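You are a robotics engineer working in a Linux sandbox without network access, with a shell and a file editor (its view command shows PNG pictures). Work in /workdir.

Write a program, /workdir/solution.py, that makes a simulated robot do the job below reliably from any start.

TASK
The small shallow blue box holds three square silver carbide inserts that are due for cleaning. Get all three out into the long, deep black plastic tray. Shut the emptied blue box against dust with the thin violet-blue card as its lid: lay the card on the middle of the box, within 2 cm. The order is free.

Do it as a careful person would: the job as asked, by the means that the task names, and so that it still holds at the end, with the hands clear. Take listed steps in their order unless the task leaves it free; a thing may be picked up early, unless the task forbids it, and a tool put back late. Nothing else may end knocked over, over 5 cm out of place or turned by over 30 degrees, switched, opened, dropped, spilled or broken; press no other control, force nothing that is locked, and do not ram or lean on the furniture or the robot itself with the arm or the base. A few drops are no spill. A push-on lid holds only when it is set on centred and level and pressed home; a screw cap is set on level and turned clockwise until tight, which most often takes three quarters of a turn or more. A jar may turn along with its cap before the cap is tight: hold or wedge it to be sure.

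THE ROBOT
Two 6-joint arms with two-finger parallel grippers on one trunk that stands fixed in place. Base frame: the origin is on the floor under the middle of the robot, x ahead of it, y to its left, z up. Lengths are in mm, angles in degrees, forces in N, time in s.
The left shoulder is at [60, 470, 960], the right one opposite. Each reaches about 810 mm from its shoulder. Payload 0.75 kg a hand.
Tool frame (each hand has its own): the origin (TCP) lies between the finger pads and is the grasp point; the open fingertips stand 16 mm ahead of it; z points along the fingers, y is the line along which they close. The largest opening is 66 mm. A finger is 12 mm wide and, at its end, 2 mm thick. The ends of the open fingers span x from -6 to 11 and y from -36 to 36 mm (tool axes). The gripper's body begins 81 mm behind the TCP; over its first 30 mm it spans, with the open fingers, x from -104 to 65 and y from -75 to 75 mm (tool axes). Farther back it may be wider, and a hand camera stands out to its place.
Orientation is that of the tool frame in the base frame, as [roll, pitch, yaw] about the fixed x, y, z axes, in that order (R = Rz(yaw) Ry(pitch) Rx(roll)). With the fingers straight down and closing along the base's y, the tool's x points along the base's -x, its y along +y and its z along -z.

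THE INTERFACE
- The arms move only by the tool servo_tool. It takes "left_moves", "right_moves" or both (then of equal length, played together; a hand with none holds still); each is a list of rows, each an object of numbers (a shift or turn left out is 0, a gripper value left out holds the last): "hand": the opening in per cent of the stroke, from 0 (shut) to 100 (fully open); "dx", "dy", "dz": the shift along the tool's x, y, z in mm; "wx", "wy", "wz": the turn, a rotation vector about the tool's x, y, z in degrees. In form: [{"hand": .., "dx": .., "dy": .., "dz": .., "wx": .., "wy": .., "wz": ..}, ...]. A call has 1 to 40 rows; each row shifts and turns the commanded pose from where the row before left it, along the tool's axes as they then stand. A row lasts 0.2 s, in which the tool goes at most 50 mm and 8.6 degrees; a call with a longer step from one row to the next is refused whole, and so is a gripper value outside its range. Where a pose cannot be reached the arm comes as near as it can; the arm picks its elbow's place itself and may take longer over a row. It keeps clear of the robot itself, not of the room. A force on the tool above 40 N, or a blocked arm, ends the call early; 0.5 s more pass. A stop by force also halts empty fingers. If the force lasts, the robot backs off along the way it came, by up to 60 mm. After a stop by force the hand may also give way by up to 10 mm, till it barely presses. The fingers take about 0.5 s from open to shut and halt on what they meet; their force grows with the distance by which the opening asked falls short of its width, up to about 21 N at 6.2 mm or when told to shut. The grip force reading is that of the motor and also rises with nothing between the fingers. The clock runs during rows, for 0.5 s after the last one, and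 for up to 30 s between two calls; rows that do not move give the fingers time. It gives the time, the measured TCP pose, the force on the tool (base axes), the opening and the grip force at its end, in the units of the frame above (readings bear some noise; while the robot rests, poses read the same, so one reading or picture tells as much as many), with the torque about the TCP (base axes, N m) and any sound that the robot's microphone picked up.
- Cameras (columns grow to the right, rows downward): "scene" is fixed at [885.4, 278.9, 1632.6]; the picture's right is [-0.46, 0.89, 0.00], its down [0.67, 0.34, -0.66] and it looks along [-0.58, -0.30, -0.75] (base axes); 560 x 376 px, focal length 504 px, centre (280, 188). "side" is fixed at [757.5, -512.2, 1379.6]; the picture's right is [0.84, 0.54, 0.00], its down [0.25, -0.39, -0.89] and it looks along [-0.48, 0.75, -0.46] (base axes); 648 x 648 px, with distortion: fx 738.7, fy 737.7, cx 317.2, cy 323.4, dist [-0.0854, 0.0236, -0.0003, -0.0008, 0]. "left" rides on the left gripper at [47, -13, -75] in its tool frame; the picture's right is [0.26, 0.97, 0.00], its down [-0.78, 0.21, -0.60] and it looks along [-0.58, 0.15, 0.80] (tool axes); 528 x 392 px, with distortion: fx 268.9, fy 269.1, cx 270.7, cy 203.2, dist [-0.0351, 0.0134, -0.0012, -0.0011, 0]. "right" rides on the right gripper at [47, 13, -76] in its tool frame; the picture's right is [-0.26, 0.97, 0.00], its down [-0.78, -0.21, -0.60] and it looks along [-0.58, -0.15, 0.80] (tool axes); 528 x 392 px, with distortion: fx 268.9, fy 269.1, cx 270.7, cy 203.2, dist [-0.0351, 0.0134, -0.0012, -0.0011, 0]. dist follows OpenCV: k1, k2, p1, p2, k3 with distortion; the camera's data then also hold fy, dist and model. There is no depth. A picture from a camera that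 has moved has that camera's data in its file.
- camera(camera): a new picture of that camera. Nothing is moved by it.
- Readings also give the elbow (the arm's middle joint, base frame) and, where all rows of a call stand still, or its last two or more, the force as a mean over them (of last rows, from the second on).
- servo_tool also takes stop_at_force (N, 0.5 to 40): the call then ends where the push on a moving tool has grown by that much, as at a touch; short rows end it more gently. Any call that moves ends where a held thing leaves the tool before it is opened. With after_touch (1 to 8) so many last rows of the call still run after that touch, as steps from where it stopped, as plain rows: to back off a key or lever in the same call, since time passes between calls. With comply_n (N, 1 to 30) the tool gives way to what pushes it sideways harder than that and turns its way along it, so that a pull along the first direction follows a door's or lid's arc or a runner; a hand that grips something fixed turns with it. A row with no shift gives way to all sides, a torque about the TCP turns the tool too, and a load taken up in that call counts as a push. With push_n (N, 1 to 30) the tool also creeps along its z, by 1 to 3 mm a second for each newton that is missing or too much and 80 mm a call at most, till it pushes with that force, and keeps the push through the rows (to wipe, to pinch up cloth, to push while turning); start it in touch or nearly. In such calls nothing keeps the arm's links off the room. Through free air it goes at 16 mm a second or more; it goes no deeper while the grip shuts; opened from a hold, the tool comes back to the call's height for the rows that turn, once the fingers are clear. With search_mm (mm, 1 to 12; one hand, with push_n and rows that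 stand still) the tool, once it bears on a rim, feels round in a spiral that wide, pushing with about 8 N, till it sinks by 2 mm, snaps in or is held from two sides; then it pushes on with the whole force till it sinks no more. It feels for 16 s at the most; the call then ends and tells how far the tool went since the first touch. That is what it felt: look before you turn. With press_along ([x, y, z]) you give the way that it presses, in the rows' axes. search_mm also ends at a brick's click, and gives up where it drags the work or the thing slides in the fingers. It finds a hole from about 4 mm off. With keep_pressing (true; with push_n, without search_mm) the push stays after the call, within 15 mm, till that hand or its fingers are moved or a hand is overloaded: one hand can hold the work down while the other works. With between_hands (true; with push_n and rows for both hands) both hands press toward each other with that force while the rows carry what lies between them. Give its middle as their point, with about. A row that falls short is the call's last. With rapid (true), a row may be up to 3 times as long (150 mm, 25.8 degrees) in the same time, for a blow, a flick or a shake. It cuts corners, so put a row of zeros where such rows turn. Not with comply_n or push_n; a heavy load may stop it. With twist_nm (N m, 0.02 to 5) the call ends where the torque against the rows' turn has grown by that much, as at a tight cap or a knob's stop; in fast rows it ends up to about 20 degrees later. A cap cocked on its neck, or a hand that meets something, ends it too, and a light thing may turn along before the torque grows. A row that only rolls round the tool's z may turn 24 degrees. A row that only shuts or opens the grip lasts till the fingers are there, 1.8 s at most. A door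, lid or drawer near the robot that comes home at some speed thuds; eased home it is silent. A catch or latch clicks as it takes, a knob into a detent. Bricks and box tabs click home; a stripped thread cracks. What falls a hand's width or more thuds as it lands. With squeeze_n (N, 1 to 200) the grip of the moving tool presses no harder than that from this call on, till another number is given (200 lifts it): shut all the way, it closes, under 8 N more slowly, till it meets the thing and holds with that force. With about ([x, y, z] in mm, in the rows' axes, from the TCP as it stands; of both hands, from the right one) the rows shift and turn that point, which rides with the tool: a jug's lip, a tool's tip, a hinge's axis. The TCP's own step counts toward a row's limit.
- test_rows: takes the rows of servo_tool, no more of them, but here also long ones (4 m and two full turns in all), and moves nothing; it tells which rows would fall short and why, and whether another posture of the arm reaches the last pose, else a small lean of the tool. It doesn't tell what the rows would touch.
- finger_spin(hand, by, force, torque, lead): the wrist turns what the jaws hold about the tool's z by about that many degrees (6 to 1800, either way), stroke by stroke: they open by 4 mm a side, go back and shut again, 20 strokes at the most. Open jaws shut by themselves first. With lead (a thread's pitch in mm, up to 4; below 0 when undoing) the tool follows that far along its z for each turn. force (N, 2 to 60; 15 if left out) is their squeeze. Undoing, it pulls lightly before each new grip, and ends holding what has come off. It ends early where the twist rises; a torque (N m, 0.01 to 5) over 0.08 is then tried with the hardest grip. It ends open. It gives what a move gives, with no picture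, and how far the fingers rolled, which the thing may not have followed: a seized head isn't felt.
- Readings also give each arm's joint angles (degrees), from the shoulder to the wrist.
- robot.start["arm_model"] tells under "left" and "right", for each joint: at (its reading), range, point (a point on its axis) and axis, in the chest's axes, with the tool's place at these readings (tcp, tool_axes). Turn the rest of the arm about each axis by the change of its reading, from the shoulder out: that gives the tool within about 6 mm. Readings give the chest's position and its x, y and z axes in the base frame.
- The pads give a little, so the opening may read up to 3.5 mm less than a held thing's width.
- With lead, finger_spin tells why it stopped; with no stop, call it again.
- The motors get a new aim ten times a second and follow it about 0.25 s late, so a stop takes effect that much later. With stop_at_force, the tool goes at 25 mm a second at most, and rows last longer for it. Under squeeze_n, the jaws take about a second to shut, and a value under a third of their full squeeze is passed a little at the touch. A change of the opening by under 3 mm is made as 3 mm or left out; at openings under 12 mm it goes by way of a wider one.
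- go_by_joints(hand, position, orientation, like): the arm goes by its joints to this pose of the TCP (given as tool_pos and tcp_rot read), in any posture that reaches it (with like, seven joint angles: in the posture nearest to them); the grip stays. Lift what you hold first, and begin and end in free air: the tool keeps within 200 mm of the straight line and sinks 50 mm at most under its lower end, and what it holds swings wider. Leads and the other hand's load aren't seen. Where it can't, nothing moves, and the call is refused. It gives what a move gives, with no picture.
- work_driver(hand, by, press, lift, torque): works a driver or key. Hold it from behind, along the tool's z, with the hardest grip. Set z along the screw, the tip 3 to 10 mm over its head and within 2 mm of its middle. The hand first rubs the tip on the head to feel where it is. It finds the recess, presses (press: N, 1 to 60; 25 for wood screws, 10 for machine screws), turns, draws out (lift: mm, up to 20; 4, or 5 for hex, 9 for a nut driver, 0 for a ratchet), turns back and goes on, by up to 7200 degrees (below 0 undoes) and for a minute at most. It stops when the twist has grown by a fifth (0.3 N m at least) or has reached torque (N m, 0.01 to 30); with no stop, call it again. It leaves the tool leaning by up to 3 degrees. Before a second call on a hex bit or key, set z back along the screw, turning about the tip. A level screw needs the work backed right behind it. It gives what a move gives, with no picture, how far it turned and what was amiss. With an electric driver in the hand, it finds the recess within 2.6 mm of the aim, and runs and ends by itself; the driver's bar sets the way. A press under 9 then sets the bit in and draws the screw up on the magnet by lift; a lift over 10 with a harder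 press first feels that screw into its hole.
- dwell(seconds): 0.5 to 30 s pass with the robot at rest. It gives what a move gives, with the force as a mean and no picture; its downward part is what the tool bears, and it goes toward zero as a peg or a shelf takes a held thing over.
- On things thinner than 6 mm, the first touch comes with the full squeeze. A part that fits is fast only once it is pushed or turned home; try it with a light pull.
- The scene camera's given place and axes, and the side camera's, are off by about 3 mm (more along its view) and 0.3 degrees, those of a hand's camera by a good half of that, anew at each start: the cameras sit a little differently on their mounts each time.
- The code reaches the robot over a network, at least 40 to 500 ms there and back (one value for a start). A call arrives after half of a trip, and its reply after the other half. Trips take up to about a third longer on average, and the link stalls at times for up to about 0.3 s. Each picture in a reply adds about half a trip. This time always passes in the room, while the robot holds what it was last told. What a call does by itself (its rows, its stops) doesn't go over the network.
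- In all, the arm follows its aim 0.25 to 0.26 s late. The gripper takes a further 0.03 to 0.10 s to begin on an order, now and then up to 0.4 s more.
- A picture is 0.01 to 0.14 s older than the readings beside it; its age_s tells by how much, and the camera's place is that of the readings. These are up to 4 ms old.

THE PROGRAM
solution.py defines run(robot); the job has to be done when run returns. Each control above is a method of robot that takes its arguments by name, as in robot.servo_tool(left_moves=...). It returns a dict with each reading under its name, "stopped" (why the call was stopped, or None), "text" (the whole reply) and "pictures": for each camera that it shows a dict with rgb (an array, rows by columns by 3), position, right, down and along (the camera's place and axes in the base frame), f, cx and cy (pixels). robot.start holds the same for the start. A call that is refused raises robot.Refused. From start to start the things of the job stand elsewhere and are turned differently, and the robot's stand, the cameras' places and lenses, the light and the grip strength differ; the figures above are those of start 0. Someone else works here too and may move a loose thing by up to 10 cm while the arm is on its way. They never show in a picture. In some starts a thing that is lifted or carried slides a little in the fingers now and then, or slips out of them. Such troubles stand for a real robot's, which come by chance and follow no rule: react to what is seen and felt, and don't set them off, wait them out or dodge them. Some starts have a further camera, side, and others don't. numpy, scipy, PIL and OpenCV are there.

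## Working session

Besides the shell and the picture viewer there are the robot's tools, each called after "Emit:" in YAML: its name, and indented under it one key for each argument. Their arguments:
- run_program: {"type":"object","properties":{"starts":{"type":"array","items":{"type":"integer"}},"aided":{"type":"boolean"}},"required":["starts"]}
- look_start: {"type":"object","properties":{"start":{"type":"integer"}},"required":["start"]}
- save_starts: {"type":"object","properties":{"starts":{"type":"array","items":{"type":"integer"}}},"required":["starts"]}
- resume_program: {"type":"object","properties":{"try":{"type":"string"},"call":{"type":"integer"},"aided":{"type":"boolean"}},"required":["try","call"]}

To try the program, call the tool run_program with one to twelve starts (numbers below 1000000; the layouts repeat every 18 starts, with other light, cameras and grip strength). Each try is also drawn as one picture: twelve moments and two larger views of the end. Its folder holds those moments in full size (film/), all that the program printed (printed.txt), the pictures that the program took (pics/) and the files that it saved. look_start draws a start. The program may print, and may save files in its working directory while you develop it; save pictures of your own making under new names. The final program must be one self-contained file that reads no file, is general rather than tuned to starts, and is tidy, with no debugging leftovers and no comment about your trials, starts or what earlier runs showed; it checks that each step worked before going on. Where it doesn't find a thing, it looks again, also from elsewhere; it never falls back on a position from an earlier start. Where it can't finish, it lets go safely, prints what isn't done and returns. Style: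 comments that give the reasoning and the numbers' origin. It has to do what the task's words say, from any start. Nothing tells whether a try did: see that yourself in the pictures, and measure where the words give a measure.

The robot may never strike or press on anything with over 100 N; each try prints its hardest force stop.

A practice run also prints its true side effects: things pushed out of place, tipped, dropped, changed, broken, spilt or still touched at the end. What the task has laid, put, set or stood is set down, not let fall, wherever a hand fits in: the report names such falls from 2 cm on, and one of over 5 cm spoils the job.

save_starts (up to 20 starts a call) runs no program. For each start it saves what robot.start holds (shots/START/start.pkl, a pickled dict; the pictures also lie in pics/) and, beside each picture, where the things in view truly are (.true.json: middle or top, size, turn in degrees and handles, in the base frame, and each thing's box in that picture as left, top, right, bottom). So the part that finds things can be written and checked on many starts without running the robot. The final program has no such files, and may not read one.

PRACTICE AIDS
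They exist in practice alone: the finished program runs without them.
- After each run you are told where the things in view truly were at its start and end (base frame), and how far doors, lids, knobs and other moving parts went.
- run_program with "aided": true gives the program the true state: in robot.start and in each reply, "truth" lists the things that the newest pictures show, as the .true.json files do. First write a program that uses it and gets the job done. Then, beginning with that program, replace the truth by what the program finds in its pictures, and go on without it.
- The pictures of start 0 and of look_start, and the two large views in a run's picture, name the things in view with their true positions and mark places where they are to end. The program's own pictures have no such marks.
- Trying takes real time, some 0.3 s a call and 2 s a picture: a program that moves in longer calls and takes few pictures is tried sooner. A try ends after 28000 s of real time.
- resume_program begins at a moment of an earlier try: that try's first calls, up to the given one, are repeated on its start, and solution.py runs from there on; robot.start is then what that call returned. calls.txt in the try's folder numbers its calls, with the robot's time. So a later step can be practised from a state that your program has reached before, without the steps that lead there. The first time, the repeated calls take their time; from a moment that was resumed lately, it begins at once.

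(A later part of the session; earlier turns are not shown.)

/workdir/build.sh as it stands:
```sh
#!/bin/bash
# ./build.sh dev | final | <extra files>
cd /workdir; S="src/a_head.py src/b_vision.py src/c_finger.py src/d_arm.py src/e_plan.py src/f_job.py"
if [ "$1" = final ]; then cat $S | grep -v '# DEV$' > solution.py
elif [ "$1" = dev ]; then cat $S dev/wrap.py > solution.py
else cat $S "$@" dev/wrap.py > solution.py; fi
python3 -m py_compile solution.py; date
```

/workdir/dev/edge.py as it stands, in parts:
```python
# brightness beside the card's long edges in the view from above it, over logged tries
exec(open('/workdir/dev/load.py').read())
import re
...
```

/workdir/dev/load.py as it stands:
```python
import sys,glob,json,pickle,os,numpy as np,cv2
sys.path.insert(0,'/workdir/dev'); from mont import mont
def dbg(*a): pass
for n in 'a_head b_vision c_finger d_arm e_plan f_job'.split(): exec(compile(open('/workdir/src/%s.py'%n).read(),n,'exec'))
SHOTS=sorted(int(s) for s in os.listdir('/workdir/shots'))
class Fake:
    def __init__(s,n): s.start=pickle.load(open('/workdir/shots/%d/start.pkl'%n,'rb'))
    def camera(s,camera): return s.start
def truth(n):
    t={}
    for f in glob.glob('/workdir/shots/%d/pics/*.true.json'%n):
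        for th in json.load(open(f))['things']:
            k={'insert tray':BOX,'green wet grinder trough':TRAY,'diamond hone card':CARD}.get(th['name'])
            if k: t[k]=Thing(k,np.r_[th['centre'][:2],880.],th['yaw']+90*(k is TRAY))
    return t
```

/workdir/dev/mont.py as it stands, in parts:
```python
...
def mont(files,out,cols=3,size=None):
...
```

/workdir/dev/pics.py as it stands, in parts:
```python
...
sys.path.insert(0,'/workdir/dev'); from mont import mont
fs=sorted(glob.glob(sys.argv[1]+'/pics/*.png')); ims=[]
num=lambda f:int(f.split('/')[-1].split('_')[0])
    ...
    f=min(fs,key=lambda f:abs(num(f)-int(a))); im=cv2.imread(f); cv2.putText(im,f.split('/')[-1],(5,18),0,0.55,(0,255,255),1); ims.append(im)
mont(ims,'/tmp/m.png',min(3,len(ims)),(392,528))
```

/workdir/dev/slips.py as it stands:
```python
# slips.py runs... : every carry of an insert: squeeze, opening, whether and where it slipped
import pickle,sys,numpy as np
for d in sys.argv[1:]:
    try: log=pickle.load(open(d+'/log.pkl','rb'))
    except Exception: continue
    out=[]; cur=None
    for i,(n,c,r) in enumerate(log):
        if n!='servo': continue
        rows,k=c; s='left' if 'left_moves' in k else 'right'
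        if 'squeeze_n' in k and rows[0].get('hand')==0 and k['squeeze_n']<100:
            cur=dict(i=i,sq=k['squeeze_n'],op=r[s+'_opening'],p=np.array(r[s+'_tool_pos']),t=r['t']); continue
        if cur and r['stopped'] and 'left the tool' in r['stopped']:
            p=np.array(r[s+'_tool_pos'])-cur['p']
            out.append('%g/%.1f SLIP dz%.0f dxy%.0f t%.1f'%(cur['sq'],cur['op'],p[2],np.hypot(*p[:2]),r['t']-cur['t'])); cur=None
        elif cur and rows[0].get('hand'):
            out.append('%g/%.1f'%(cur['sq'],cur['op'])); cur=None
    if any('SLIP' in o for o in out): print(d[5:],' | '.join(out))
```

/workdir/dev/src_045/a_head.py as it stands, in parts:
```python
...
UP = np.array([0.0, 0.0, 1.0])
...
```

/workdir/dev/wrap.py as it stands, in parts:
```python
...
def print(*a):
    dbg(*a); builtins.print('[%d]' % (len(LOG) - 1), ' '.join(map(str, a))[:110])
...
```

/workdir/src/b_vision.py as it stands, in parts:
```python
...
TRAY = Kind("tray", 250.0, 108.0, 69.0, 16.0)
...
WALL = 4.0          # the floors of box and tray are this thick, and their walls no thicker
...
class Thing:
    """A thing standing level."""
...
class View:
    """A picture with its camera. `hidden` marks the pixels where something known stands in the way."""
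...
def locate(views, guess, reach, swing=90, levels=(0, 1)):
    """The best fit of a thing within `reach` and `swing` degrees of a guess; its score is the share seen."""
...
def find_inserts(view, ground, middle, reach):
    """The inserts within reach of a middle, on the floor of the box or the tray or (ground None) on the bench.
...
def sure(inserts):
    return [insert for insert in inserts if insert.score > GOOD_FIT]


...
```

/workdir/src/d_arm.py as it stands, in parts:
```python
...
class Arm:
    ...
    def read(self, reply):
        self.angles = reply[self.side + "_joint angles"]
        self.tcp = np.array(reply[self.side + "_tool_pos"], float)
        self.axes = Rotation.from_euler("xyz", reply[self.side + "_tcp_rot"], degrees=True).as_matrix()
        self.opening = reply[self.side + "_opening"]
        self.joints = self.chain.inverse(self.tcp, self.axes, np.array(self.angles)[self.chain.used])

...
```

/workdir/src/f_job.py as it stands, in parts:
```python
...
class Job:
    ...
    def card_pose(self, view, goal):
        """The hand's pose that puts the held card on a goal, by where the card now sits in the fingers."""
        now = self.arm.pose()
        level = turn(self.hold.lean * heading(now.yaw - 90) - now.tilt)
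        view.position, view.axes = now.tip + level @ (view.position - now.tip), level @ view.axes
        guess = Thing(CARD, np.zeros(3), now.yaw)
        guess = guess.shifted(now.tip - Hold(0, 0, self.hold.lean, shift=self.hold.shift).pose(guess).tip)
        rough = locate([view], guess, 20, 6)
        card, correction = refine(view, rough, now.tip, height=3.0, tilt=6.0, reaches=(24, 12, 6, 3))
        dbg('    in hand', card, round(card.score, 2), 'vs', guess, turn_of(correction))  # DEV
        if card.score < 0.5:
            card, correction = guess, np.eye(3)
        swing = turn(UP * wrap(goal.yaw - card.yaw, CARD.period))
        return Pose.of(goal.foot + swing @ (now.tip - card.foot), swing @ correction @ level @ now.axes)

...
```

```bash
cd /workdir && for s in 101 230 236; do echo == $s; grep -n "card\|Trying\|survey tray" runs/047_start$s/dbg.txt | grep -v "^3:" | cut -c1-170 | tail -28; done; python dev/slips.py runs/047_*
```

```text
== 101
1:[4] survey tray at (507.6, -21.6, 880.0), turned -90.0 0.89
98:[82] Trying again: a move didn't finish: stopped in row 7 (left hand): the held thing left the tool; the commanded pose is now the measured one
201:[174] Trying again: a move didn't finish: stopped in row 7 (left hand): the held thing left the tool; the commanded pose is now the measured one
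259:[210] Trying again: a move didn't finish: stopped in row 6 (left hand): the held thing left the tool; the commanded pose is now the measured one
340:[266]     fit card at (356.0, 151.1, 878.8), turned -90.4 0.91/1.00 [-0.8  2.4  0. ]
341:[266] slide card at (356.0, 151.1, 878.8), turned -90.4 [15.  0.  0.] hold(op 0 turn 0 lean 0 roll 0 shift [0. 0.] up 4 cost 0.0 short 0.0 None)
342:[269]     fit card at (355.5, 150.3, 879.7), turned -90.8 0.61/0.99 [-1.   2.4 -0. ]
346:[279]     fit card at (371.0, 149.0, 878.6), turned -90.3 0.89/1.00 [-1.   2.4 -0. ]
348:[281] card plan (hold(op 64 turn 0 lean 15 roll 0 shift [1.5 0. ] up 0 cost 0.8 short 0.0 None), hold(op 61 turn 0 lean 15 roll 0 shift [1.5 0. ] up 0 cost 31.5 short
357:[296]     fit card at (371.5, 149.2, 878.7), turned -90.2 0.91/1.00 [-0.9  1.9 -0. ]
359:[298] card plan (hold(op 64 turn 0 lean 15 roll 0 shift [1.5 0. ] up 0 cost 0.8 short 0.0 None), hold(op 61 turn 0 lean 15 roll 0 shift [1.5 0. ] up 0 cost 1.0 short 
360:[298] take card at (371.5, 149.2, 878.7), turned -90.2 hold(op 64 turn 0 lean 15 roll 0 shift [1.5 0. ] up 0 cost 0.8 short 0.0 None)
361:[302]     fit card at (369.3, 149.0, 877.7), turned -90.8 0.93/1.00 [-1.1  1.7 -0. ]
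363:[306]     fit card at (369.5, 148.6, 877.9), turned -91.0 0.94/1.00 [-1.3  1.6 -0. ]
369:[311]     fit card at (369.7, 148.6, 878.0), turned -91.0 0.94/1.00 [-1.3  1.7 -0. ]
375:[320]     in hand card at (383.1, -21.1, 906.3), turned -89.6 0.95 vs card at (382.8, -22.2, 906.8), turned -89.8 [ 1.8 -0.5  0. ]
377:[322]     in hand card at (382.6, -23.2, 908.6), turned -89.4 0.98 vs card at (382.2, -24.5, 908.9), turned -89.9 [ 2.2 -0.9  0. ]
386:[340]     at box card at (380.7, -28.0, 896.6), turned -90.7 0.94/0.87 [0.8 1.8 0. ]
387:[340] lid card at (380.7, -28.0, 896.6), turned -90.7 box at (382.7, -24.4, 880.0), turned -89.8 0.02
388:[341] The inserts lie in the tray and the card lies on the box.
== 230
1:[4] survey tray at (464.4, 61.2, 880.0), turned -91.5 0.9
78:[54] Trying again: a move didn't finish: stopped in row 4 (left hand): the held thing left the tool; the commanded pose is now the measured one
178:[136]     fit card at (303.2, 256.7, 877.4), turned -90.9 0.91/1.00 [-0.  -1.9  0. ]
179:[136] slide card at (303.2, 256.7, 877.4), turned -90.9 [15.  0.  0.] hold(op 0 turn 0 lean 0 roll 0 shift [0. 0.] up 4 cost 0.0 short 0.0 None)
180:[139]     fit card at (302.7, 256.0, 879.4), turned -90.6 0.72/1.00 [ 0.1 -1.9  0. ]
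184:[148]     fit card at (316.9, 255.3, 878.5), turned -91.0 0.92/1.00 [ 0.4 -1.9  0. ]
186:[150] card plan (hold(op 64 turn 0 lean 0 roll 0 shift [0. 0.] up 0 cost 0.2 short 0.0 None), hold(op 61 turn 0 lean 0 roll 0 shift [0. 0.] up 0 cost 0.0 short 0.0 No
187:[150] take card at (316.9, 255.3, 878.5), turned -91.0 hold(op 64 turn 0 lean 0 roll 0 shift [0. 0.] up 0 cost 0.2 short 0.0 None)
188:[153]     fit card at (316.7, 254.1, 879.3), turned -90.7 0.93/1.00 [ 0.1 -1.8  0. ]
190:[155]     fit card at (316.8, 254.1, 879.4), turned -90.6 0.94/1.00 [ 0.  -1.7  0. ]
195:[159]     fit card at (316.8, 254.4, 879.6), turned -90.6 0.94/1.00 [-0.  -1.7  0. ]
201:[168]     in hand card at (342.9, 31.4, 906.0), turned -90.6 0.99 vs card at (342.7, 32.2, 906.8), turned -90.7 [1.1 0.1 0. ]
203:[171]     in hand card at (343.0, 33.6, 908.8), turned -90.9 1.0 vs card at (343.1, 34.4, 910.1), turned -91.0 [0.7 0.4 0. ]
209:[182]     at box card at (344.9, 32.3, 901.0), turned -91.5 0.92/0.85 [ 5.6 -0.1  0. ]
210:[182] lid card at (344.9, 32.3, 901.0), turned -91.5 box at (342.8, 33.5, 880.0), turned -91.0 0.01
211:[183] The inserts lie in the tray and the card lies on the box.
== 236
175:[150]     at box card at (266.9, -28.1, 887.0), turned -88.7 0.84/0.99 [9.6 0.1 0. ]
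177:[152]     at box card at (266.5, -28.4, 887.7), turned -88.6 0.82/0.98 [9.7 0.4 0. ]
181:[155]     at box card at (266.3, -28.0, 887.9), turned -88.4 0.81/1.00 [10.   0.2  0. ]
186:[159] Trying again: a move didn't finish: stopped in row 5 (right hand): the held thing left the tool; the commanded pose is now the measured one
187:[164]     at box card at (272.2, -59.4, 897.8), turned -89.3 0.74/0.82 [7.5 0.1 0. ]
188:[166]     at box card at (272.2, -60.5, 895.8), turned -88.8 0.84/0.78 [ 6.5 -0.1  0. ]
189:[166] lid card at (272.2, -60.5, 895.8), turned -88.8 box at (282.1, -116.8, 878.5), turned -88.4 0.57
190:[166] slide card at (272.2, -60.5, 895.8), turned -88.8 [-1.1 40.5  0. ] hold(op 0 turn 180 lean 0 roll 0 shift [0. 0.] up 4 cost 0.0 short 0.0 None)
191:[169]     at box card at (271.6, -60.5, 888.9), turned -86.7 0.46/0.71 [ 5.1 -0.4  0. ]
197:[180]     at box card at (271.8, -19.5, 878.0), turned -88.6 0.61/1.00 [0.3 0.8 0. ]
198:[182]     at box card at (271.9, -19.6, 877.6), turned -89.0 0.94/0.99 [0.2 0.8 0. ]
209:[188] card plan (hold(op 64 turn 180 lean 0 roll 0 shift [0. 0.] up 0 cost 0.1 short 0.0 None), hold(op 61 turn 180 lean 0 roll 0 shift [0. 0.] up 0 cost 0.0 short 0.
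210:[188] take card at (271.9, -19.6, 877.6), turned -89.0 hold(op 64 turn 180 lean 0 roll 0 shift [0. 0.] up 0 cost 0.1 short 0.0 None)
211:[191]     fit card at (271.1, -18.6, 877.7), turned -88.2 0.95/1.00 [-0.3  3.8  0. ]
213:[193]     fit card at (271.1, -18.3, 878.2), turned -88.0 0.95/1.00 [-0.3  3.9  0. ]
219:[198]     fit card at (271.1, -18.3, 878.1), turned -88.0 0.94/1.00 [-0.3  3.9  0. ]
223:[201] Trying again: a move didn't finish: stopped in row 6 (right hand): the held thing left the tool; the commanded pose is now the measured one
224:[206]     fit card at (272.1, -19.1, 877.4), turned -89.2 0.90/1.00 [-0.3  3.9  0. ]
235:[212] card plan (hold(op 64 turn 180 lean 0 roll 0 shift [0. 0.] up 0 cost 0.0 short 0.0 None), hold(op 61 turn 180 lean 0 roll 0 shift [0. 0.] up 0 cost 0.1 short 0.
236:[212] take card at (272.1, -19.1, 877.4), turned -89.2 hold(op 64 turn 180 lean 0 roll 0 shift [0. 0.] up 0 cost 0.0 short 0.0 None)
237:[215]     fit card at (272.1, -19.0, 878.5), turned -88.5 0.92/1.00 [-0.3  3.9  0. ]
239:[221]     fit card at (271.9, -19.0, 878.0), turned -88.3 0.94/1.00 [-0.2  3.9  0. ]
245:[226]     fit card at (271.9, -18.9, 877.8), turned -88.3 0.94/1.00 [-0.2  3.8  0. ]
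250:[234]     in hand card at (283.2, -123.2, 908.6), turned 93.6 1.0 vs card at (283.4, -124.1, 910.0), turned 93.5 [-1.1  0.2  0. ]
252:[236]     in hand card at (283.4, -124.7, 907.1), turned 93.6 1.0 vs card at (283.6, -125.5, 908.6), turned 93.6 [-1.1  0.2  0. ]
258:[247]     at box card at (286.5, -124.9, 896.3), turned -87.9 0.91/0.90 [-1.5 -0.3  0. ]
259:[247] lid card at (286.5, -124.9, 896.3), turned -87.9 box at (283.9, -124.3, 878.3), turned -86.7 -0.01
260:[248] The inserts lie in the tray and the card lies on the box.
047_start101 12/14.1 | 12/14.0 SLIP dz86 dxy20 t4.2 | 12/14.1 | 12/14.1 SLIP dz84 dxy45 t4.6 | 12/14.3 SLIP dz91 dxy4 t4.0 | 12/14.4 | 8/57.1
047_start230 12/14.3 | 12/14.1 SLIP dz74 dxy12 t3.8 | 12/14.3 | 12/14.3 | 8/57.6
047_start236 12/14.3 | 12/14.3 | 12/14.0 | 8/53.5 SLIP dz32 dxy66 t4.5 | 8/53.5 SLIP dz29 dxy45 t4.4 | 8/53.7 SLIP dz28 dxy1 t2.4 | 8/53.5
```

```bash
cd /workdir && cat > dev/cardpinch.py <<'EOF'
import pickle,sys,numpy as np
for d in sys.argv[1:]:
    try: log=pickle.load(open(d+'/log.pkl','rb'))
    except Exception: continue
    for i,(n,c,r) in enumerate(log):
        if n!='servo': continue
        rows,k=c; s='left' if 'left_moves' in k else 'right'
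        if k.get('squeeze_n')==8 and rows[0].get('hand')==0:
            seq=[]
            for n2,c2,r2 in log[i:i+7]:
                if n2!='servo' or (seq and c2[0][0].get('hand')): break
                seq.append('%.1f/%.1f'%(r2[s+'_opening'],r2[s+'_tool_pos'][2]-r[s+'_tool_pos'][2]))
            if r[s+'_opening']>54: print(d[5:],int(d.split('start')[1])%18,i,' '.join(seq))
EOF
python dev/cardpinch.py runs/03[1-9]_* runs/04[0-7]_*
```

```text
031_start27 9 174 65.3/0.0 58.9/0.1 53.8/0.2 53.8/32.0 53.8/30.2 53.8/27.2
032_start53 17 326 63.6/0.0 62.1/0.1 53.4/0.2 53.4/25.9 27.6/31.4
033_start53 17 201 55.5/0.0 55.2/0.1 53.4/0.1 53.4/27.5 53.4/29.8 53.4/27.2
034_start47 11 152 57.7/0.0 57.7/0.1 53.4/0.2 53.4/32.3 53.4/30.0 53.4/27.7
040_start294 6 154 58.4/0.0 53.3/0.1 53.3/26.4 53.3/36.0 53.3/32.7
042_start200 2 127 56.9/0.0 56.9/0.1 55.1/-0.1 53.6/0.3 53.6/26.7 53.6/31.0 53.6/32.9
042_start204 6 183 57.0/0.0 53.5/0.1 53.4/33.3 53.4/33.7 53.4/32.7
042_start204 6 378 56.8/0.0 53.5/0.0 53.4/26.7 53.4/27.7 33.1/28.1
042_start204 6 441 62.9/0.0 53.4/0.1 32.8/34.2
042_start205 7 222 56.8/0.0 53.8/0.1 53.5/25.7 53.5/25.5 53.5/23.7
042_start206 8 220 64.8/0.0 53.7/0.0 53.4/29.2 53.4/28.0 53.4/29.2
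042_start207 9 146 64.5/0.0 59.3/0.0 53.6/0.0 53.6/29.8 35.4/30.1
042_start207 9 174 64.1/0.0 58.8/0.1 53.7/0.2 53.6/28.2 53.6/31.0 53.6/27.5
043_start206 8 190 60.3/0.0 53.4/-0.1 53.7/29.4 53.7/25.6 53.7/26.5
044_start204 6 132 59.9/0.0 53.5/0.2 53.5/30.1 53.5/31.1 53.5/27.2
045_start218 2 138 55.6/0.0 55.6/0.0 53.5/0.2 53.5/27.3 53.5/30.9 53.5/31.8
045_start221 5 221 55.9/0.0 53.7/0.1 53.7/29.6 32.1/30.6
045_start221 5 301 60.5/0.0 53.7/0.0 25.1/32.6
045_start221 5 370 56.3/0.0 53.5/0.2 53.5/31.8 53.5/27.6 53.5/25.8
047_start101 11 312 57.1/0.0 53.3/0.0 53.3/31.3 53.3/26.9 53.3/27.7
047_start230 14 160 57.6/0.0 53.7/0.0 53.6/29.9 53.6/26.5 53.6/26.1
```

```bash
cd /workdir && cp -r src dev/src_047 && ./build.sh final && grep -c "dbg\|DEV" solution.py; awk '{ if (length($0) > 120) print FILENAME": "FNR": "length($0) }' solution.py; md5sum solution.py
```

```text
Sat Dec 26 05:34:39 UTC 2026
0
7c6c633c24a6d55fe572c525006172d3  solution.py
```

Emit:
run_program:
  starts: [102,103,104,105,106,107,108,109,110,111,112,113]

```text
start 102: the program ran to its end; ended at 282 s after 188 calls; force stops 0; side effects: none; picture: runs/048_start102/film.png
truly, at the start (base frame, mm): carbide insert middle [390.0, -94.0, 885.0], turned -90.0 degrees; green wet grinder trough middle [510.0, -70.0, 914.0], turned 0.0 degrees; carbide insert middle [395.0, -55.0, 885.0], turned -90.0 degrees; carbide insert middle [390.0, -70.0, 885.0], turned -90.0 degrees; diamond hone card middle [537.0, 118.0, 882.0], turned -90.0 degrees; insert tray middle [390.0, -70.0, 888.0], turned -90.0 degrees; beech blank middle [424.0, -330.0, 900.0], turned -85.0 degrees; wax tin lid middle [554.0, -350.0, 916.0], turned -90.0 degrees; polishing block middle [634.0, 40.0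, 896.0], turned -5.0 degrees; wax tin middle [554.0, -350.0, 899.0], turned -90.0 degrees
truly, at the end (base frame, mm): carbide insert middle [511.0, -160.0, 885.0], turned -92.0 degrees; green wet grinder trough middle [505.0, -71.0, 914.0], turned -1.0 degrees; carbide insert middle [483.0, -62.0, 885.0], turned 179.0 degrees; carbide insert middle [512.0, -120.0, 885.0], turned -92.0 degrees; diamond hone card middle [383.0, -73.0, 898.0], turned -91.0 degrees; insert tray middle [385.0, -73.0, 888.0], turned -91.0 degrees; beech blank middle [424.0, -330.0, 900.0], turned -85.0 degrees; wax tin lid middle [554.0, -350.0, 916.0], turned -90.0 degrees; wax tin middle [554.0, -350.0, 899.0], turned -90.0 degrees; helical cutterhead middle [629.0, 380.0, 923.0], turned -90.0 degrees; wooden mallet middle [544.0, -510.0, 910.0], turned 2.0 degrees; cutterhead cradle middle [629.0, 370.0, 903.0], turned -90.0 degrees
Trying again: a move didn't finish: stopped in row 4 (right hand): the held thing left the tool; the commanded pose is now the measured one
Trying again: a move didn't finish: stopped in row 7 (left hand): the held thing left the tool; the commanded pose is now the measured one
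The inserts lie in the tray and the card lies on the box.

start 103: the program ran to its end; ended at 207 s after 145 calls; force stops 0; side effects: none; picture: runs/048_start103/film.png
truly, at the start (base frame, mm): carbide insert middle [390.0, 6.0, 885.0], turned -90.0 degrees; green wet grinder trough middle [510.0, 43.0, 914.0], turned -2.0 degrees; carbide insert middle [395.0, 45.0, 885.0], turned -90.0 degrees; carbide insert middle [390.0, 30.0, 885.0], turned -90.0 degrees; diamond hone card middle [399.0, 181.0, 882.0], turned -90.0 degrees; insert tray middle [390.0, 30.0, 888.0], turned -90.0 degrees; beech blank middle [424.0, -230.0, 900.0], turned -85.0 degrees; wax tin lid middle [554.0, -250.0, 916.0], turned -90.0 degrees; polishing block middle [634.0, 140.0, 896.0], turned -5.0 degrees; wax tin middle [554.0, -250.0, 899.0], turned -90.0 degrees; sanding block middle [634.0, -150.0, 895.0], turned -5.0 degrees
truly, at the end (base frame, mm): carbide insert middle [516.0, 114.0, 885.0], turned -92.0 degrees; green wet grinder trough middle [506.0, 43.0, 914.0], turned -1.0 degrees; carbide insert middle [514.0, 82.0, 885.0], turned 2.0 degrees; carbide insert middle [471.0, 9.0, 885.0], turned 65.0 degrees; diamond hone card middle [380.0, 28.0, 898.0], turned -93.0 degrees; insert tray middle [381.0, 27.0, 888.0], turned -90.0 degrees; beech blank middle [424.0, -230.0, 900.0], turned -85.0 degrees; wax tin lid middle [554.0, -250.0, 916.0], turned -90.0 degrees; wax tin middle [554.0, -250.0, 899.0], turned -90.0 degrees; wooden mallet middle [544.0, -410.0, 910.0], turned 2.0 degrees; helical cutterhead middle [629.0, 480.0, 923.0], turned -90.0 degrees
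Trying again: a move didn't finish: stopped in row 7 (left hand): the held thing left the tool; the commanded pose is now the measured one
The inserts lie in the tray and the card lies on the box.

start 104: the program ran to its end; ended at 217 s after 155 calls; force stops 0; side effects: none; picture: runs/048_start104/film.png
truly, at the start (base frame, mm): carbide insert middle [340.0, 6.0, 885.0], turned -90.0 degrees; green wet grinder trough middle [461.0, 58.0, 914.0], turned -2.0 degrees; carbide insert middle [345.0, 45.0, 885.0], turned -90.0 degrees; carbide insert middle [340.0, 30.0, 885.0], turned -90.0 degrees; diamond hone card middle [303.0, 252.0, 882.0], turned -90.0 degrees; insert tray middle [340.0, 30.0, 888.0], turned -90.0 degrees; beech blank middle [374.0, -230.0, 900.0], turned -85.0 degrees; wax tin lid middle [504.0, -250.0, 916.0], turned -90.0 degrees; wax tin middle [504.0, -250.0, 899.0], turned -90.0 degrees; polishing block middle [584.0, 140.0, 896.0], turned -5.0 degrees; sanding block middle [584.0, -150.0, 895.0], turned -5.0 degrees; walnut panel middle [609.0, 10.0, 889.0], turned -90.0 degrees; star wrench middle [690.0, 260.0, 889.0], turned -90.0 degrees; worn carbide insert middle [579.0, 470.0, 954.0], turned -108.0 degrees; insert screw middle [579.0, 470.0, 951.0], turned -90.0 degrees
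truly, at the end (base frame, mm): carbide insert middle [463.0, 108.0, 885.0], turned -94.0 degrees; green wet grinder trough middle [463.0, 57.0, 914.0], turned -3.0 degrees; carbide insert middle [466.0, 141.0, 885.0], turned -3.0 degrees; carbide insert middle [461.0, 72.0, 885.0], turned -92.0 degrees; diamond hone card middle [338.0, 34.0, 898.0], turned -90.0 degrees; insert tray middle [339.0, 32.0, 888.0], turned -90.0 degrees; beech blank middle [374.0, -230.0, 900.0], turned -85.0 degrees; wax tin lid middle [504.0, -250.0, 916.0], turned -90.0 degrees; wax tin middle [504.0, -250.0, 899.0], turned -90.0 degrees; worn carbide insert middle [579.0, 470.0, 954.0], turned -108.0 degrees; insert screw middle [579.0, 470.0, 951.0], turned -90.0 degrees; wooden mallet middle [494.0, -410.0, 910.0], turned 2.0 degrees; helical cutterhead middle [579.0, 480.0, 923.0], turned -90.0 degrees; cutterhead cradle middle [579.0, 470.0, 903.0], turned -90.0 degrees
The inserts lie in the tray and the card lies on the box.

start 105: the program ran to its end; ended at 198 s after 140 calls; force stops 0; side effects: none; picture: runs/048_start105/film.png
truly, at the start (base frame, mm): carbide insert middle [390.0, 6.0, 885.0], turned -90.0 degrees; green wet grinder trough middle [510.0, 30.0, 914.0], turned 0.0 degrees; carbide insert middle [395.0, 45.0, 885.0], turned -90.0 degrees; carbide insert middle [390.0, 30.0, 885.0], turned -90.0 degrees; diamond hone card middle [521.0, 232.0, 882.0], turned -90.0 degrees; insert tray middle [390.0, 30.0, 888.0], turned -90.0 degrees; beech blank middle [424.0, -230.0, 900.0], turned -85.0 degrees; wax tin lid middle [554.0, -250.0, 916.0], turned -90.0 degrees; polishing block middle [634.0, 140.0, 896.0], turned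 -5.0 degrees; wax tin middle [554.0, -250.0, 899.0], turned -90.0 degrees; sanding block middle [634.0, -150.0, 895.0], turned -5.0 degrees
truly, at the end (base frame, mm): carbide insert middle [504.0, 69.0, 885.0], turned -89.0 degrees; green wet grinder trough middle [502.0, 30.0, 914.0], turned 1.0 degrees; carbide insert middle [511.0, 30.0, 885.0], turned -176.0 degrees; diamond hone card middle [389.0, 28.0, 898.0], turned -89.0 degrees; insert tray middle [383.0, 28.0, 888.0], turned -91.0 degrees; beech blank middle [424.0, -230.0, 900.0], turned -85.0 degrees; wax tin lid middle [554.0, -250.0, 916.0], turned -90.0 degrees; wax tin middle [554.0, -250.0, 899.0], turned -90.0 degrees; worn carbide insert middle [629.0, 470.0, 954.0], turned -108.0 degrees; wooden mallet middle [544.0, -410.0, 910.0], turned 2.0 degrees; helical cutterhead middle [629.0, 480.0, 923.0], turned -90.0 degrees
Trying again: a move didn't finish: stopped in row 3 (left hand): the held thing left the tool; the commanded pose is now the measured one
The inserts lie in the tray and the card lies on the box.

start 106: the program ran to its end; ended at 345 s after 208 calls; force stops 0; side effects: none; picture: runs/048_start106/film.png
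truly, at the start (base frame, mm): carbide insert middle [440.0, -44.0, 885.0], turned -90.0 degrees; green wet grinder trough middle [560.0, -20.0, 914.0], turned 0.0 degrees; carbide insert middle [445.0, -5.0, 885.0], turned -90.0 degrees; carbide insert middle [440.0, -20.0, 885.0], turned -90.0 degrees; diamond hone card middle [553.0, 179.0, 882.0], turned -90.0 degrees; insert tray middle [440.0, -20.0, 888.0], turned -90.0 degrees; beech blank middle [474.0, -280.0, 900.0], turned -85.0 degrees; wax tin lid middle [604.0, -300.0, 916.0], turned -90.0 degrees
truly, at the end (base frame, mm): green wet grinder trough middle [559.0, -19.0, 914.0], turned 0.0 degrees; carbide insert middle [573.0, -30.0, 885.0], turned -4.0 degrees; carbide insert middle [583.0, -60.0, 885.0], turned 87.0 degrees; diamond hone card middle [446.0, -18.0, 898.0], turned -90.0 degrees; insert tray middle [446.0, -15.0, 888.0], turned -91.0 degrees; beech blank middle [474.0, -280.0, 900.0], turned -85.0 degrees; wax tin lid middle [604.0, -300.0, 916.0], turned -90.0 degrees; wax tin middle [604.0, -300.0, 899.0], turned -90.0 degrees
Trying again: a move didn't finish: stopped in row 3 (right hand): the held thing left the tool; the commanded pose is now the measured one
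The inserts lie in the tray and the card lies on the box.

start 107: the program ran to its end; ended at 403 s after 241 calls; force stops 0; side effects: none; picture: runs/048_start107/film.png
truly, at the start (base frame, mm): carbide insert middle [390.0, -44.0, 885.0], turned -90.0 degrees; green wet grinder trough middle [490.0, -13.0, 914.0], turned -178.0 degrees; carbide insert middle [395.0, -5.0, 885.0], turned -90.0 degrees; carbide insert middle [390.0, -20.0, 885.0], turned -90.0 degrees; diamond hone card middle [515.0, 198.0, 882.0], turned -90.0 degrees; insert tray middle [390.0, -20.0, 888.0], turned -90.0 degrees; beech blank middle [424.0, -280.0, 900.0], turned -85.0 degrees; wax tin lid middle [554.0, -300.0, 916.0], turned -90.0 degrees; wax tin middle [554.0, -300.0, 899.0], turned -90.0 degrees; sanding block middle [634.0, -200.0, 895.0], turned -5.0 degrees
truly, at the end (base frame, mm): carbide insert middle [494.0, -81.0, 885.0], turned -89.0 degrees; green wet grinder trough middle [486.0, -13.0, 914.0], turned -179.0 degrees; carbide insert middle [497.0, -20.0, 885.0], turned 0.0 degrees; carbide insert middle [497.0, -48.0, 885.0], turned 89.0 degrees; diamond hone card middle [366.0, -26.0, 898.0], turned -97.0 degrees; insert tray middle [366.0, -26.0, 888.0], turned -96.0 degrees; beech blank middle [424.0, -280.0, 900.0], turned -85.0 degrees; wax tin lid middle [554.0, -300.0, 916.0], turned -90.0 degrees; wax tin middle [554.0, -300.0, 899.0], turned -90.0 degrees; helical cutterhead middle [629.0, 430.0, 923.0], turned -90.0 degrees; wooden mallet middle [544.0, -460.0, 910.0], turned 2.0 degrees; cutterhead cradle middle [629.0, 420.0, 903.0], turned -90.0 degrees
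Trying again: a move didn't finish: stopped in row 4 (right hand): the held thing left the tool; the commanded pose is now the measured one
The inserts lie in the tray and the card lies on the box.

start 108: the program ran to its end; ended at 377 s after 239 calls; force stops 0; side effects: none; picture: runs/048_start108/film.png
truly, at the start (base frame, mm): carbide insert middle [440.0, 6.0, 885.0], turned -90.0 degrees; green wet grinder trough middle [560.0, 30.0, 914.0], turned 0.0 degrees; carbide insert middle [445.0, 45.0, 885.0], turned -90.0 degrees; carbide insert middle [440.0, 30.0, 885.0], turned -90.0 degrees; diamond hone card middle [528.0, 228.0, 882.0], turned -90.0 degrees; insert tray middle [440.0, 30.0, 888.0], turned -90.0 degrees; beech blank middle [474.0, -230.0, 900.0], turned -85.0 degrees; wax tin lid middle [604.0, -250.0, 916.0], turned -90.0 degrees; wax tin middle [604.0, -250.0, 899.0], turned -90.0 degrees
truly, at the end (base frame, mm): green wet grinder trough middle [554.0, 30.0, 914.0], turned 1.0 degrees; carbide insert middle [571.0, 93.0, 885.0], turned -88.0 degrees; carbide insert middle [564.0, 61.0, 885.0], turned -87.0 degrees; diamond hone card middle [437.0, 24.0, 898.0], turned -91.0 degrees; insert tray middle [438.0, 21.0, 888.0], turned -91.0 degrees; beech blank middle [474.0, -230.0, 900.0], turned -85.0 degrees; wax tin lid middle [604.0, -250.0, 916.0], turned -90.0 degrees; wax tin middle [604.0, -250.0, 899.0], turned -90.0 degrees
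Trying again: a move didn't finish: stopped in row 4 (left hand): the held thing left the tool; the commanded pose is now the measured one
Trying again: the insert isn't in the fingers
The inserts lie in the tray and the card lies on the box.

start 109: the program ran to its end; ended at 235 s after 147 calls; force stops 0; side effects: none; picture: runs/048_start109/film.png
truly, at the start (base frame, mm): carbide insert middle [340.0, 6.0, 885.0], turned -90.0 degrees; green wet grinder trough middle [460.0, 30.0, 914.0], turned 0.0 degrees; carbide insert middle [345.0, 45.0, 885.0], turned -90.0 degrees; carbide insert middle [340.0, 30.0, 885.0], turned -90.0 degrees; diamond hone card middle [415.0, 254.0, 882.0], turned -90.0 degrees; insert tray middle [340.0, 30.0, 888.0], turned -90.0 degrees; beech blank middle [374.0, -230.0, 900.0], turned -85.0 degrees; wax tin lid middle [504.0, -250.0, 916.0], turned -90.0 degrees; wax tin middle [504.0, -250.0, 899.0], turned -90.0 degrees; polishing block middle [584.0, 140.0, 896.0], turned -5.0 degrees; sanding block middle [584.0, -150.0, 895.0], turned -5.0 degrees; walnut panel middle [609.0, 10.0, 889.0], turned -90.0 degrees; worn carbide insert middle [579.0, 470.0, 954.0], turned -108.0 degrees; star wrench middle [690.0, 260.0, 889.0], turned -90.0 degrees; helical cutterhead middle [579.0, 480.0, 923.0], turned -90.0 degrees
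truly, at the end (base frame, mm): carbide insert middle [458.0, 98.0, 885.0], turned -91.0 degrees; green wet grinder trough middle [459.0, 29.0, 914.0], turned 0.0 degrees; carbide insert middle [466.0, 17.0, 885.0], turned 0.0 degrees; carbide insert middle [464.0, 53.0, 885.0], turned -90.0 degrees; diamond hone card middle [334.0, 30.0, 898.0], turned -91.0 degrees; insert tray middle [335.0, 26.0, 888.0], turned -90.0 degrees; beech blank middle [374.0, -230.0, 900.0], turned -85.0 degrees; wax tin lid middle [504.0, -250.0, 916.0], turned -90.0 degrees; wax tin middle [504.0, -250.0, 899.0], turned -90.0 degrees; helical cutterhead middle [579.0, 480.0, 923.0], turned -90.0 degrees; wooden mallet middle [494.0, -410.0, 910.0], turned 2.0 degrees; cutterhead cradle middle [579.0, 470.0, 903.0], turned -90.0 degrees
The inserts lie in the tray and the card lies on the box.

start 110: the program ran to its end; ended at 247 s after 181 calls; force stops 0; side effects: none; picture: runs/048_start110/film.png
truly, at the start (base frame, mm): carbide insert middle [290.0, -144.0, 885.0], turned -90.0 degrees; green wet grinder trough middle [410.0, -120.0, 914.0], turned 0.0 degrees; carbide insert middle [295.0, -105.0, 885.0], turned -90.0 degrees; carbide insert middle [290.0, -120.0, 885.0], turned -90.0 degrees; diamond hone card middle [249.0, -2.0, 882.0], turned -90.0 degrees; insert tray middle [290.0, -120.0, 888.0], turned -90.0 degrees; beech blank middle [324.0, -380.0, 900.0], turned -85.0 degrees; worn carbide insert middle [529.0, 320.0, 954.0], turned -108.0 degrees; wax tin lid middle [454.0, -400.0, 916.0], turned -90.0 degrees; helical cutterhead middle [529.0, 330.0, 923.0], turned -90.0 degrees; wax tin middle [454.0, -400.0, 899.0], turned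 -90.0 degrees; waterstone middle [524.0, 610.0, 898.0], turned -90.0 degrees; sanding block middle [534.0, -300.0, 895.0], turned -5.0 degrees; cutterhead cradle middle [529.0, 320.0, 903.0], turned -90.0 degrees; walnut panel middle [559.0, -140.0, 889.0], turned -90.0 degrees; polishing block middle [534.0, -10.0, 896.0], turned -5.0 degrees
truly, at the end (base frame, mm): carbide insert middle [408.0, -135.0, 885.0], turned -90.0 degrees; green wet grinder trough middle [412.0, -120.0, 914.0], turned 0.0 degrees; carbide insert middle [380.0, -93.0, 885.0], turned -82.0 degrees; diamond hone card middle [284.0, -126.0, 898.0], turned -91.0 degrees; insert tray middle [284.0, -121.0, 888.0], turned -90.0 degrees; beech blank middle [324.0, -380.0, 900.0], turned -85.0 degrees; wax tin lid middle [454.0, -400.0, 916.0], turned -90.0 degrees; wax tin middle [454.0, -400.0, 899.0], turned -90.0 degrees; worn carbide insert middle [529.0, 320.0, 954.0], turned -108.0 degrees; helical cutterhead middle [529.0, 330.0, 923.0], turned -90.0 degrees; cutterhead cradle middle [529.0, 320.0, 903.0], turned -90.0 degrees; sanding block middle [534.0, -300.0, 895.0], turned -5.0 degrees; wooden mallet middle [444.0, -560.0, 910.0], turned 2.0 degrees; beeswax puck middle [564.0, -420.0, 891.0], turned -90.0 degrees; waterstone middle [524.0, 610.0, 898.0], turned -90.0 degrees; brass brush middle [611.0, 319.0, 889.0], turned -87.0 degrees
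Trying again: a move didn't finish: stopped in row 4 (right hand): the held thing left the tool; the commanded pose is now the measured one
Trying again: a move didn't finish: stopped in row 5 (right hand): the held thing left the tool; the commanded pose is now the measured one
Trying again: a move didn't finish: stopped in row 11 (right hand): the held thing left the tool; the commanded pose is now the measured one
The inserts lie in the tray and the card lies on the box.

start 111: the program ran to its end; ended at 402 s after 266 calls; force stops 0; side effects: none; picture: runs/048_start111/film.png
truly, at the start (base frame, mm): carbide insert middle [390.0, -44.0, 885.0], turned -90.0 degrees; green wet grinder trough middle [518.0, -24.0, 914.0], turned 179.0 degrees; carbide insert middle [395.0, -5.0, 885.0], turned -90.0 degrees; carbide insert middle [390.0, -20.0, 885.0], turned -90.0 degrees; diamond hone card middle [455.0, 177.0, 882.0], turned -90.0 degrees; insert tray middle [390.0, -20.0, 888.0], turned -90.0 degrees; beech blank middle [424.0, -280.0, 900.0], turned -85.0 degrees; wax tin lid middle [554.0, -300.0, 916.0], turned -90.0 degrees; wax tin middle [554.0, -300.0, 899.0], turned -90.0 degrees; polishing block middle [634.0, 90.0, 896.0], turned -5.0 degrees
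truly, at the end (base frame, mm): green wet grinder trough middle [513.0, -24.0, 914.0], turned 178.0 degrees; carbide insert middle [492.0, 32.0, 885.0], turned 27.0 degrees; carbide insert middle [528.0, -63.0, 885.0], turned -91.0 degrees; diamond hone card middle [389.0, -21.0, 898.0], turned -90.0 degrees; insert tray middle [393.0, -20.0, 888.0], turned -90.0 degrees; beech blank middle [424.0, -280.0, 900.0], turned -85.0 degrees; wax tin lid middle [554.0, -300.0, 916.0], turned -90.0 degrees; wax tin middle [554.0, -300.0, 899.0], turned -90.0 degrees; worn carbide insert middle [629.0, 420.0, 954.0], turned -108.0 degrees; helical cutterhead middle [629.0, 430.0, 923.0], turned -90.0 degrees; wooden mallet middle [544.0, -460.0, 910.0], turned 2.0 degrees
Trying again: a move didn't finish: stopped in row 6 (right hand): the held thing left the tool; the commanded pose is now the measured one
Trying again: a move didn't finish: stopped in row 4 (right hand): the held thing left the tool; the commanded pose is now the measured one
Trying again: a move didn't finish: stopped in row 5 (right hand): the held thing left the tool; the commanded pose is now the measured one
Trying again: a move didn't finish: stopped in row 7 (left hand): the held thing left the tool; the commanded pose is now the measured one
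Trying again: a move didn't finish: stopped in row 5 (left hand): the held thing left the tool; the commanded pose is now the measured one
The inserts lie in the tray and the card lies on the box.

start 112: the program ran to its end; ended at 380 s after 263 calls; force stops 0; side effects: none; picture: runs/048_start112/film.png
truly, at the start (base frame, mm): carbide insert middle [340.0, 6.0, 885.0], turned -90.0 degrees; green wet grinder trough middle [451.0, 133.0, 914.0], turned 177.0 degrees; carbide insert middle [345.0, 45.0, 885.0], turned -90.0 degrees; carbide insert middle [340.0, 30.0, 885.0], turned -90.0 degrees; diamond hone card middle [316.0, 207.0, 882.0], turned -90.0 degrees; insert tray middle [340.0, 30.0, 888.0], turned -90.0 degrees; beech blank middle [374.0, -230.0, 900.0], turned -85.0 degrees; wax tin lid middle [504.0, -250.0, 916.0], turned -90.0 degrees; wax tin middle [504.0, -250.0, 899.0], turned -90.0 degrees; polishing block middle [584.0, 140.0, 896.0], turned -5.0 degrees; sanding block middle [584.0, -150.0, 895.0], turned -5.0 degrees; walnut panel middle [609.0, 10.0, 889.0], turned -90.0 degrees; star wrench middle [690.0, 260.0, 889.0], turned -90.0 degrees
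truly, at the end (base frame, mm): carbide insert middle [460.0, 54.0, 885.0], turned 91.0 degrees; green wet grinder trough middle [459.0, 133.0, 914.0], turned -180.0 degrees; carbide insert middle [416.0, 129.0, 885.0], turned -78.0 degrees; carbide insert middle [455.0, 78.0, 885.0], turned -90.0 degrees; diamond hone card middle [340.0, 26.0, 898.0], turned -89.0 degrees; insert tray middle [337.0, 24.0, 888.0], turned -90.0 degrees; beech blank middle [374.0, -230.0, 900.0], turned -85.0 degrees; wax tin lid middle [504.0, -250.0, 916.0], turned -90.0 degrees; wax tin middle [504.0, -250.0, 899.0], turned -90.0 degrees; wooden mallet middle [494.0, -410.0, 910.0], turned 2.0 degrees; cutterhead cradle middle [579.0, 470.0, 903.0], turned -90.0 degrees
Trying again: a move didn't finish: stopped in row 5 (left hand): the held thing left the tool; the commanded pose is now the measured one
Trying again: a move didn't finish: stopped in row 4 (left hand): the held thing left the tool; the commanded pose is now the measured one
Trying again: a move didn't finish: stopped in row 5 (left hand): the held thing left the tool; the commanded pose is now the measured one
The inserts lie in the tray and the card lies on the box.

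start 113: the program ran to its end; ended at 240 s after 168 calls; force stops 0; side effects: none; picture: runs/048_start113/film.png
truly, at the start (base frame, mm): carbide insert middle [440.0, 6.0, 885.0], turned -90.0 degrees; green wet grinder trough middle [562.0, 111.0, 914.0], turned -176.0 degrees; carbide insert middle [445.0, 45.0, 885.0], turned -90.0 degrees; carbide insert middle [440.0, 30.0, 885.0], turned -90.0 degrees; diamond hone card middle [457.0, 178.0, 882.0], turned -90.0 degrees; insert tray middle [440.0, 30.0, 888.0], turned -90.0 degrees; beech blank middle [474.0, -230.0, 900.0], turned -85.0 degrees; wax tin lid middle [604.0, -250.0, 916.0], turned -90.0 degrees
truly, at the end (base frame, mm): carbide insert middle [562.0, 184.0, 885.0], turned -84.0 degrees; green wet grinder trough middle [559.0, 110.0, 914.0], turned -175.0 degrees; carbide insert middle [561.0, 124.0, 885.0], turned -85.0 degrees; carbide insert middle [563.0, 151.0, 885.0], turned -85.0 degrees; diamond hone card middle [440.0, 29.0, 898.0], turned 91.0 degrees; insert tray middle [445.0, 26.0, 888.0], turned -90.0 degrees; beech blank middle [474.0, -230.0, 900.0], turned -85.0 degrees; wax tin lid middle [604.0, -250.0, 916.0], turned -90.0 degrees; wax tin middle [604.0, -250.0, 899.0], turned -90.0 degrees
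The inserts lie in the tray and the card lies on the box.
```

```bash
cd /workdir && cat > dev/lasttray.py <<'EOF'
# lasttray.py runs... : for each try, the late hand picture that shows the most inserts in the tray
exec(open('/workdir/dev/load.py').read())
ims=[]
for d in sys.argv[1:]:
    fs=[f for f in sorted(glob.glob(d+'/pics/*.png')) if f.endswith(('left.png','right.png'))]
    best=None
    for f in fs[len(fs)//4:]:
        im=cv2.imread(f); j=json.load(open(f[:-4]+'.json')); j['rgb']=im[...,::-1]
        if not 1020<j['position'][2]<1160: continue
        v=View(j); t=locate([v],Thing(TRAY,np.array([480.,0,880]),90),220,6)
        if t.score<0.4: continue
        n=len(sure(find_inserts(v,t,t.foot+WALL*UP,125)))
        if best is None or n>=best[0]: best=(n,f,im)
    n,f,im=best; im=im.copy(); cv2.putText(im,'%s %s of %s'%(d.split('_')[-1],f.split('/')[-1],fs[-1].split('/')[-1][:3]),(5,18),0,0.55,(0,255,255),1); ims.append(im); print(f,n)
mont(ims,'/tmp/m.png',min(3,len(ims)),(392,528))
EOF
python dev/lasttray.py runs/048_start{105,106,108,110,111,112}
```

```text
runs/048_start105/pics/089_left.png 2Traceback (most recent call last):
  File "/workdir/dev/lasttray.py", line 14, in <module>
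    n,f,im=best; im=im.copy(); cv2.putText(im,'%s %s of %s'%(d.split('_')[-1],f.split('/')[-1],fs[-1].split('/')[-1][:3]),(5,18),0,0.55,(0,255,255),1); ims.append(im); print(f,n)
    ^^^^^^
TypeError: cannot unpack non-iterable NoneType object
```

View /tmp/m.png

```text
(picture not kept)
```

```bash
cd /workdir && rm -f /tmp/m.png && cat > dev/lasttray.py <<'EOF'
# lasttray.py n runs... : for each try, the last n hand pictures taken from the height of a tray visit
import sys,glob,json,cv2,numpy as np
sys.path.insert(0,'/workdir/dev'); from mont import mont
ims=[]; n=int(sys.argv[1])
for d in sys.argv[2:]:
    fs=[f for f in sorted(glob.glob(d+'/pics/*.png')) if f.endswith(('left.png','right.png')) and '/000_' not in f]
    z=np.array([json.load(open(f[:-4]+'.json'))['position'][2] for f in fs])
    print(d,' '.join('%s:%.0f'%(f.split('/')[-1][:5],h) for f,h in zip(fs,z) if h>1075))
    for f in [f for f,h in zip(fs,z) if h>1085][-n:]:
        im=cv2.imread(f); cv2.putText(im,'%s %s'%(d.split('_')[-1],f.split('/')[-1]),(5,18),0,0.55,(0,255,255),1); ims.append(im)
mont(ims,'/tmp/m.png',min(4,len(ims)),(392,528))
EOF
python dev/lasttray.py 2 runs/048_start{105,106,108,110,111,112}
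```

```text
runs/048_start105 008_l:1076 011_l:1102 014_l:1076 048_l:1105 050_l:1078 087_l:1111 126_l:1113 128_l:1076 130_l:1109
runs/048_start106 007_r:1080 010_r:1106 013_r:1080 060_r:1110 063_r:1080 096_r:1104 144_r:1104 181_r:1103 184_r:1076 186_r:1103 192_l:1077 195_l:1104 197_l:1084 242_l:1084
runs/048_start108 008_l:1079 011_l:1102 014_l:1081 044_l:1078 046_l:1104 049_l:1078 074_l:1076 095_l:1110 097_l:1078 118_l:1076 136_l:1106 138_l:1076 169_l:1080 171_l:1107 173_l:1078 215_l:1107 218_l:1081 220_l:1103 224_l:1079 241_l:1075 243_l:1080 276_l:1078
runs/048_start110 009_r:1100 044_r:1101 074_r:1098 102_r:1101 107_r:1101 109_r:1100 112_r:1107 114_r:1103 116_r:1092 148_r:1102 153_r:1098 155_r:1099 157_r:1107
runs/048_start111 007_r:1079 010_r:1112 013_r:1082 052_r:1115 054_r:1088 082_r:1083 085_r:1110 087_r:1079 114_r:1081 116_r:1112 118_r:1082 141_r:1080 144_r:1114 146_r:1081 186_r:1116 188_r:1081 190_r:1119 192_r:1115 194_r:1112 198_l:1076 200_l:1083 203_l:1107 205_l:1078 231_l:1102 234_l:1076 260_l:1077 262_l:1106 264_l:1078 303_l:1079
runs/048_start112 009_l:1100 036_l:1100 076_l:1104 104_l:1101 135_l:1098 140_l:1102 142_l:1102 144_l:1096 147_l:1105 149_l:1088 172_l:1103 174_l:1101 177_l:1097 179_l:1102 181_l:1089 204_l:1102 206_l:1101 208_l:1095 210_l:1100 213_l:1087 215_l:1085 217_l:1093 255_l:1099 260_l:1104
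```

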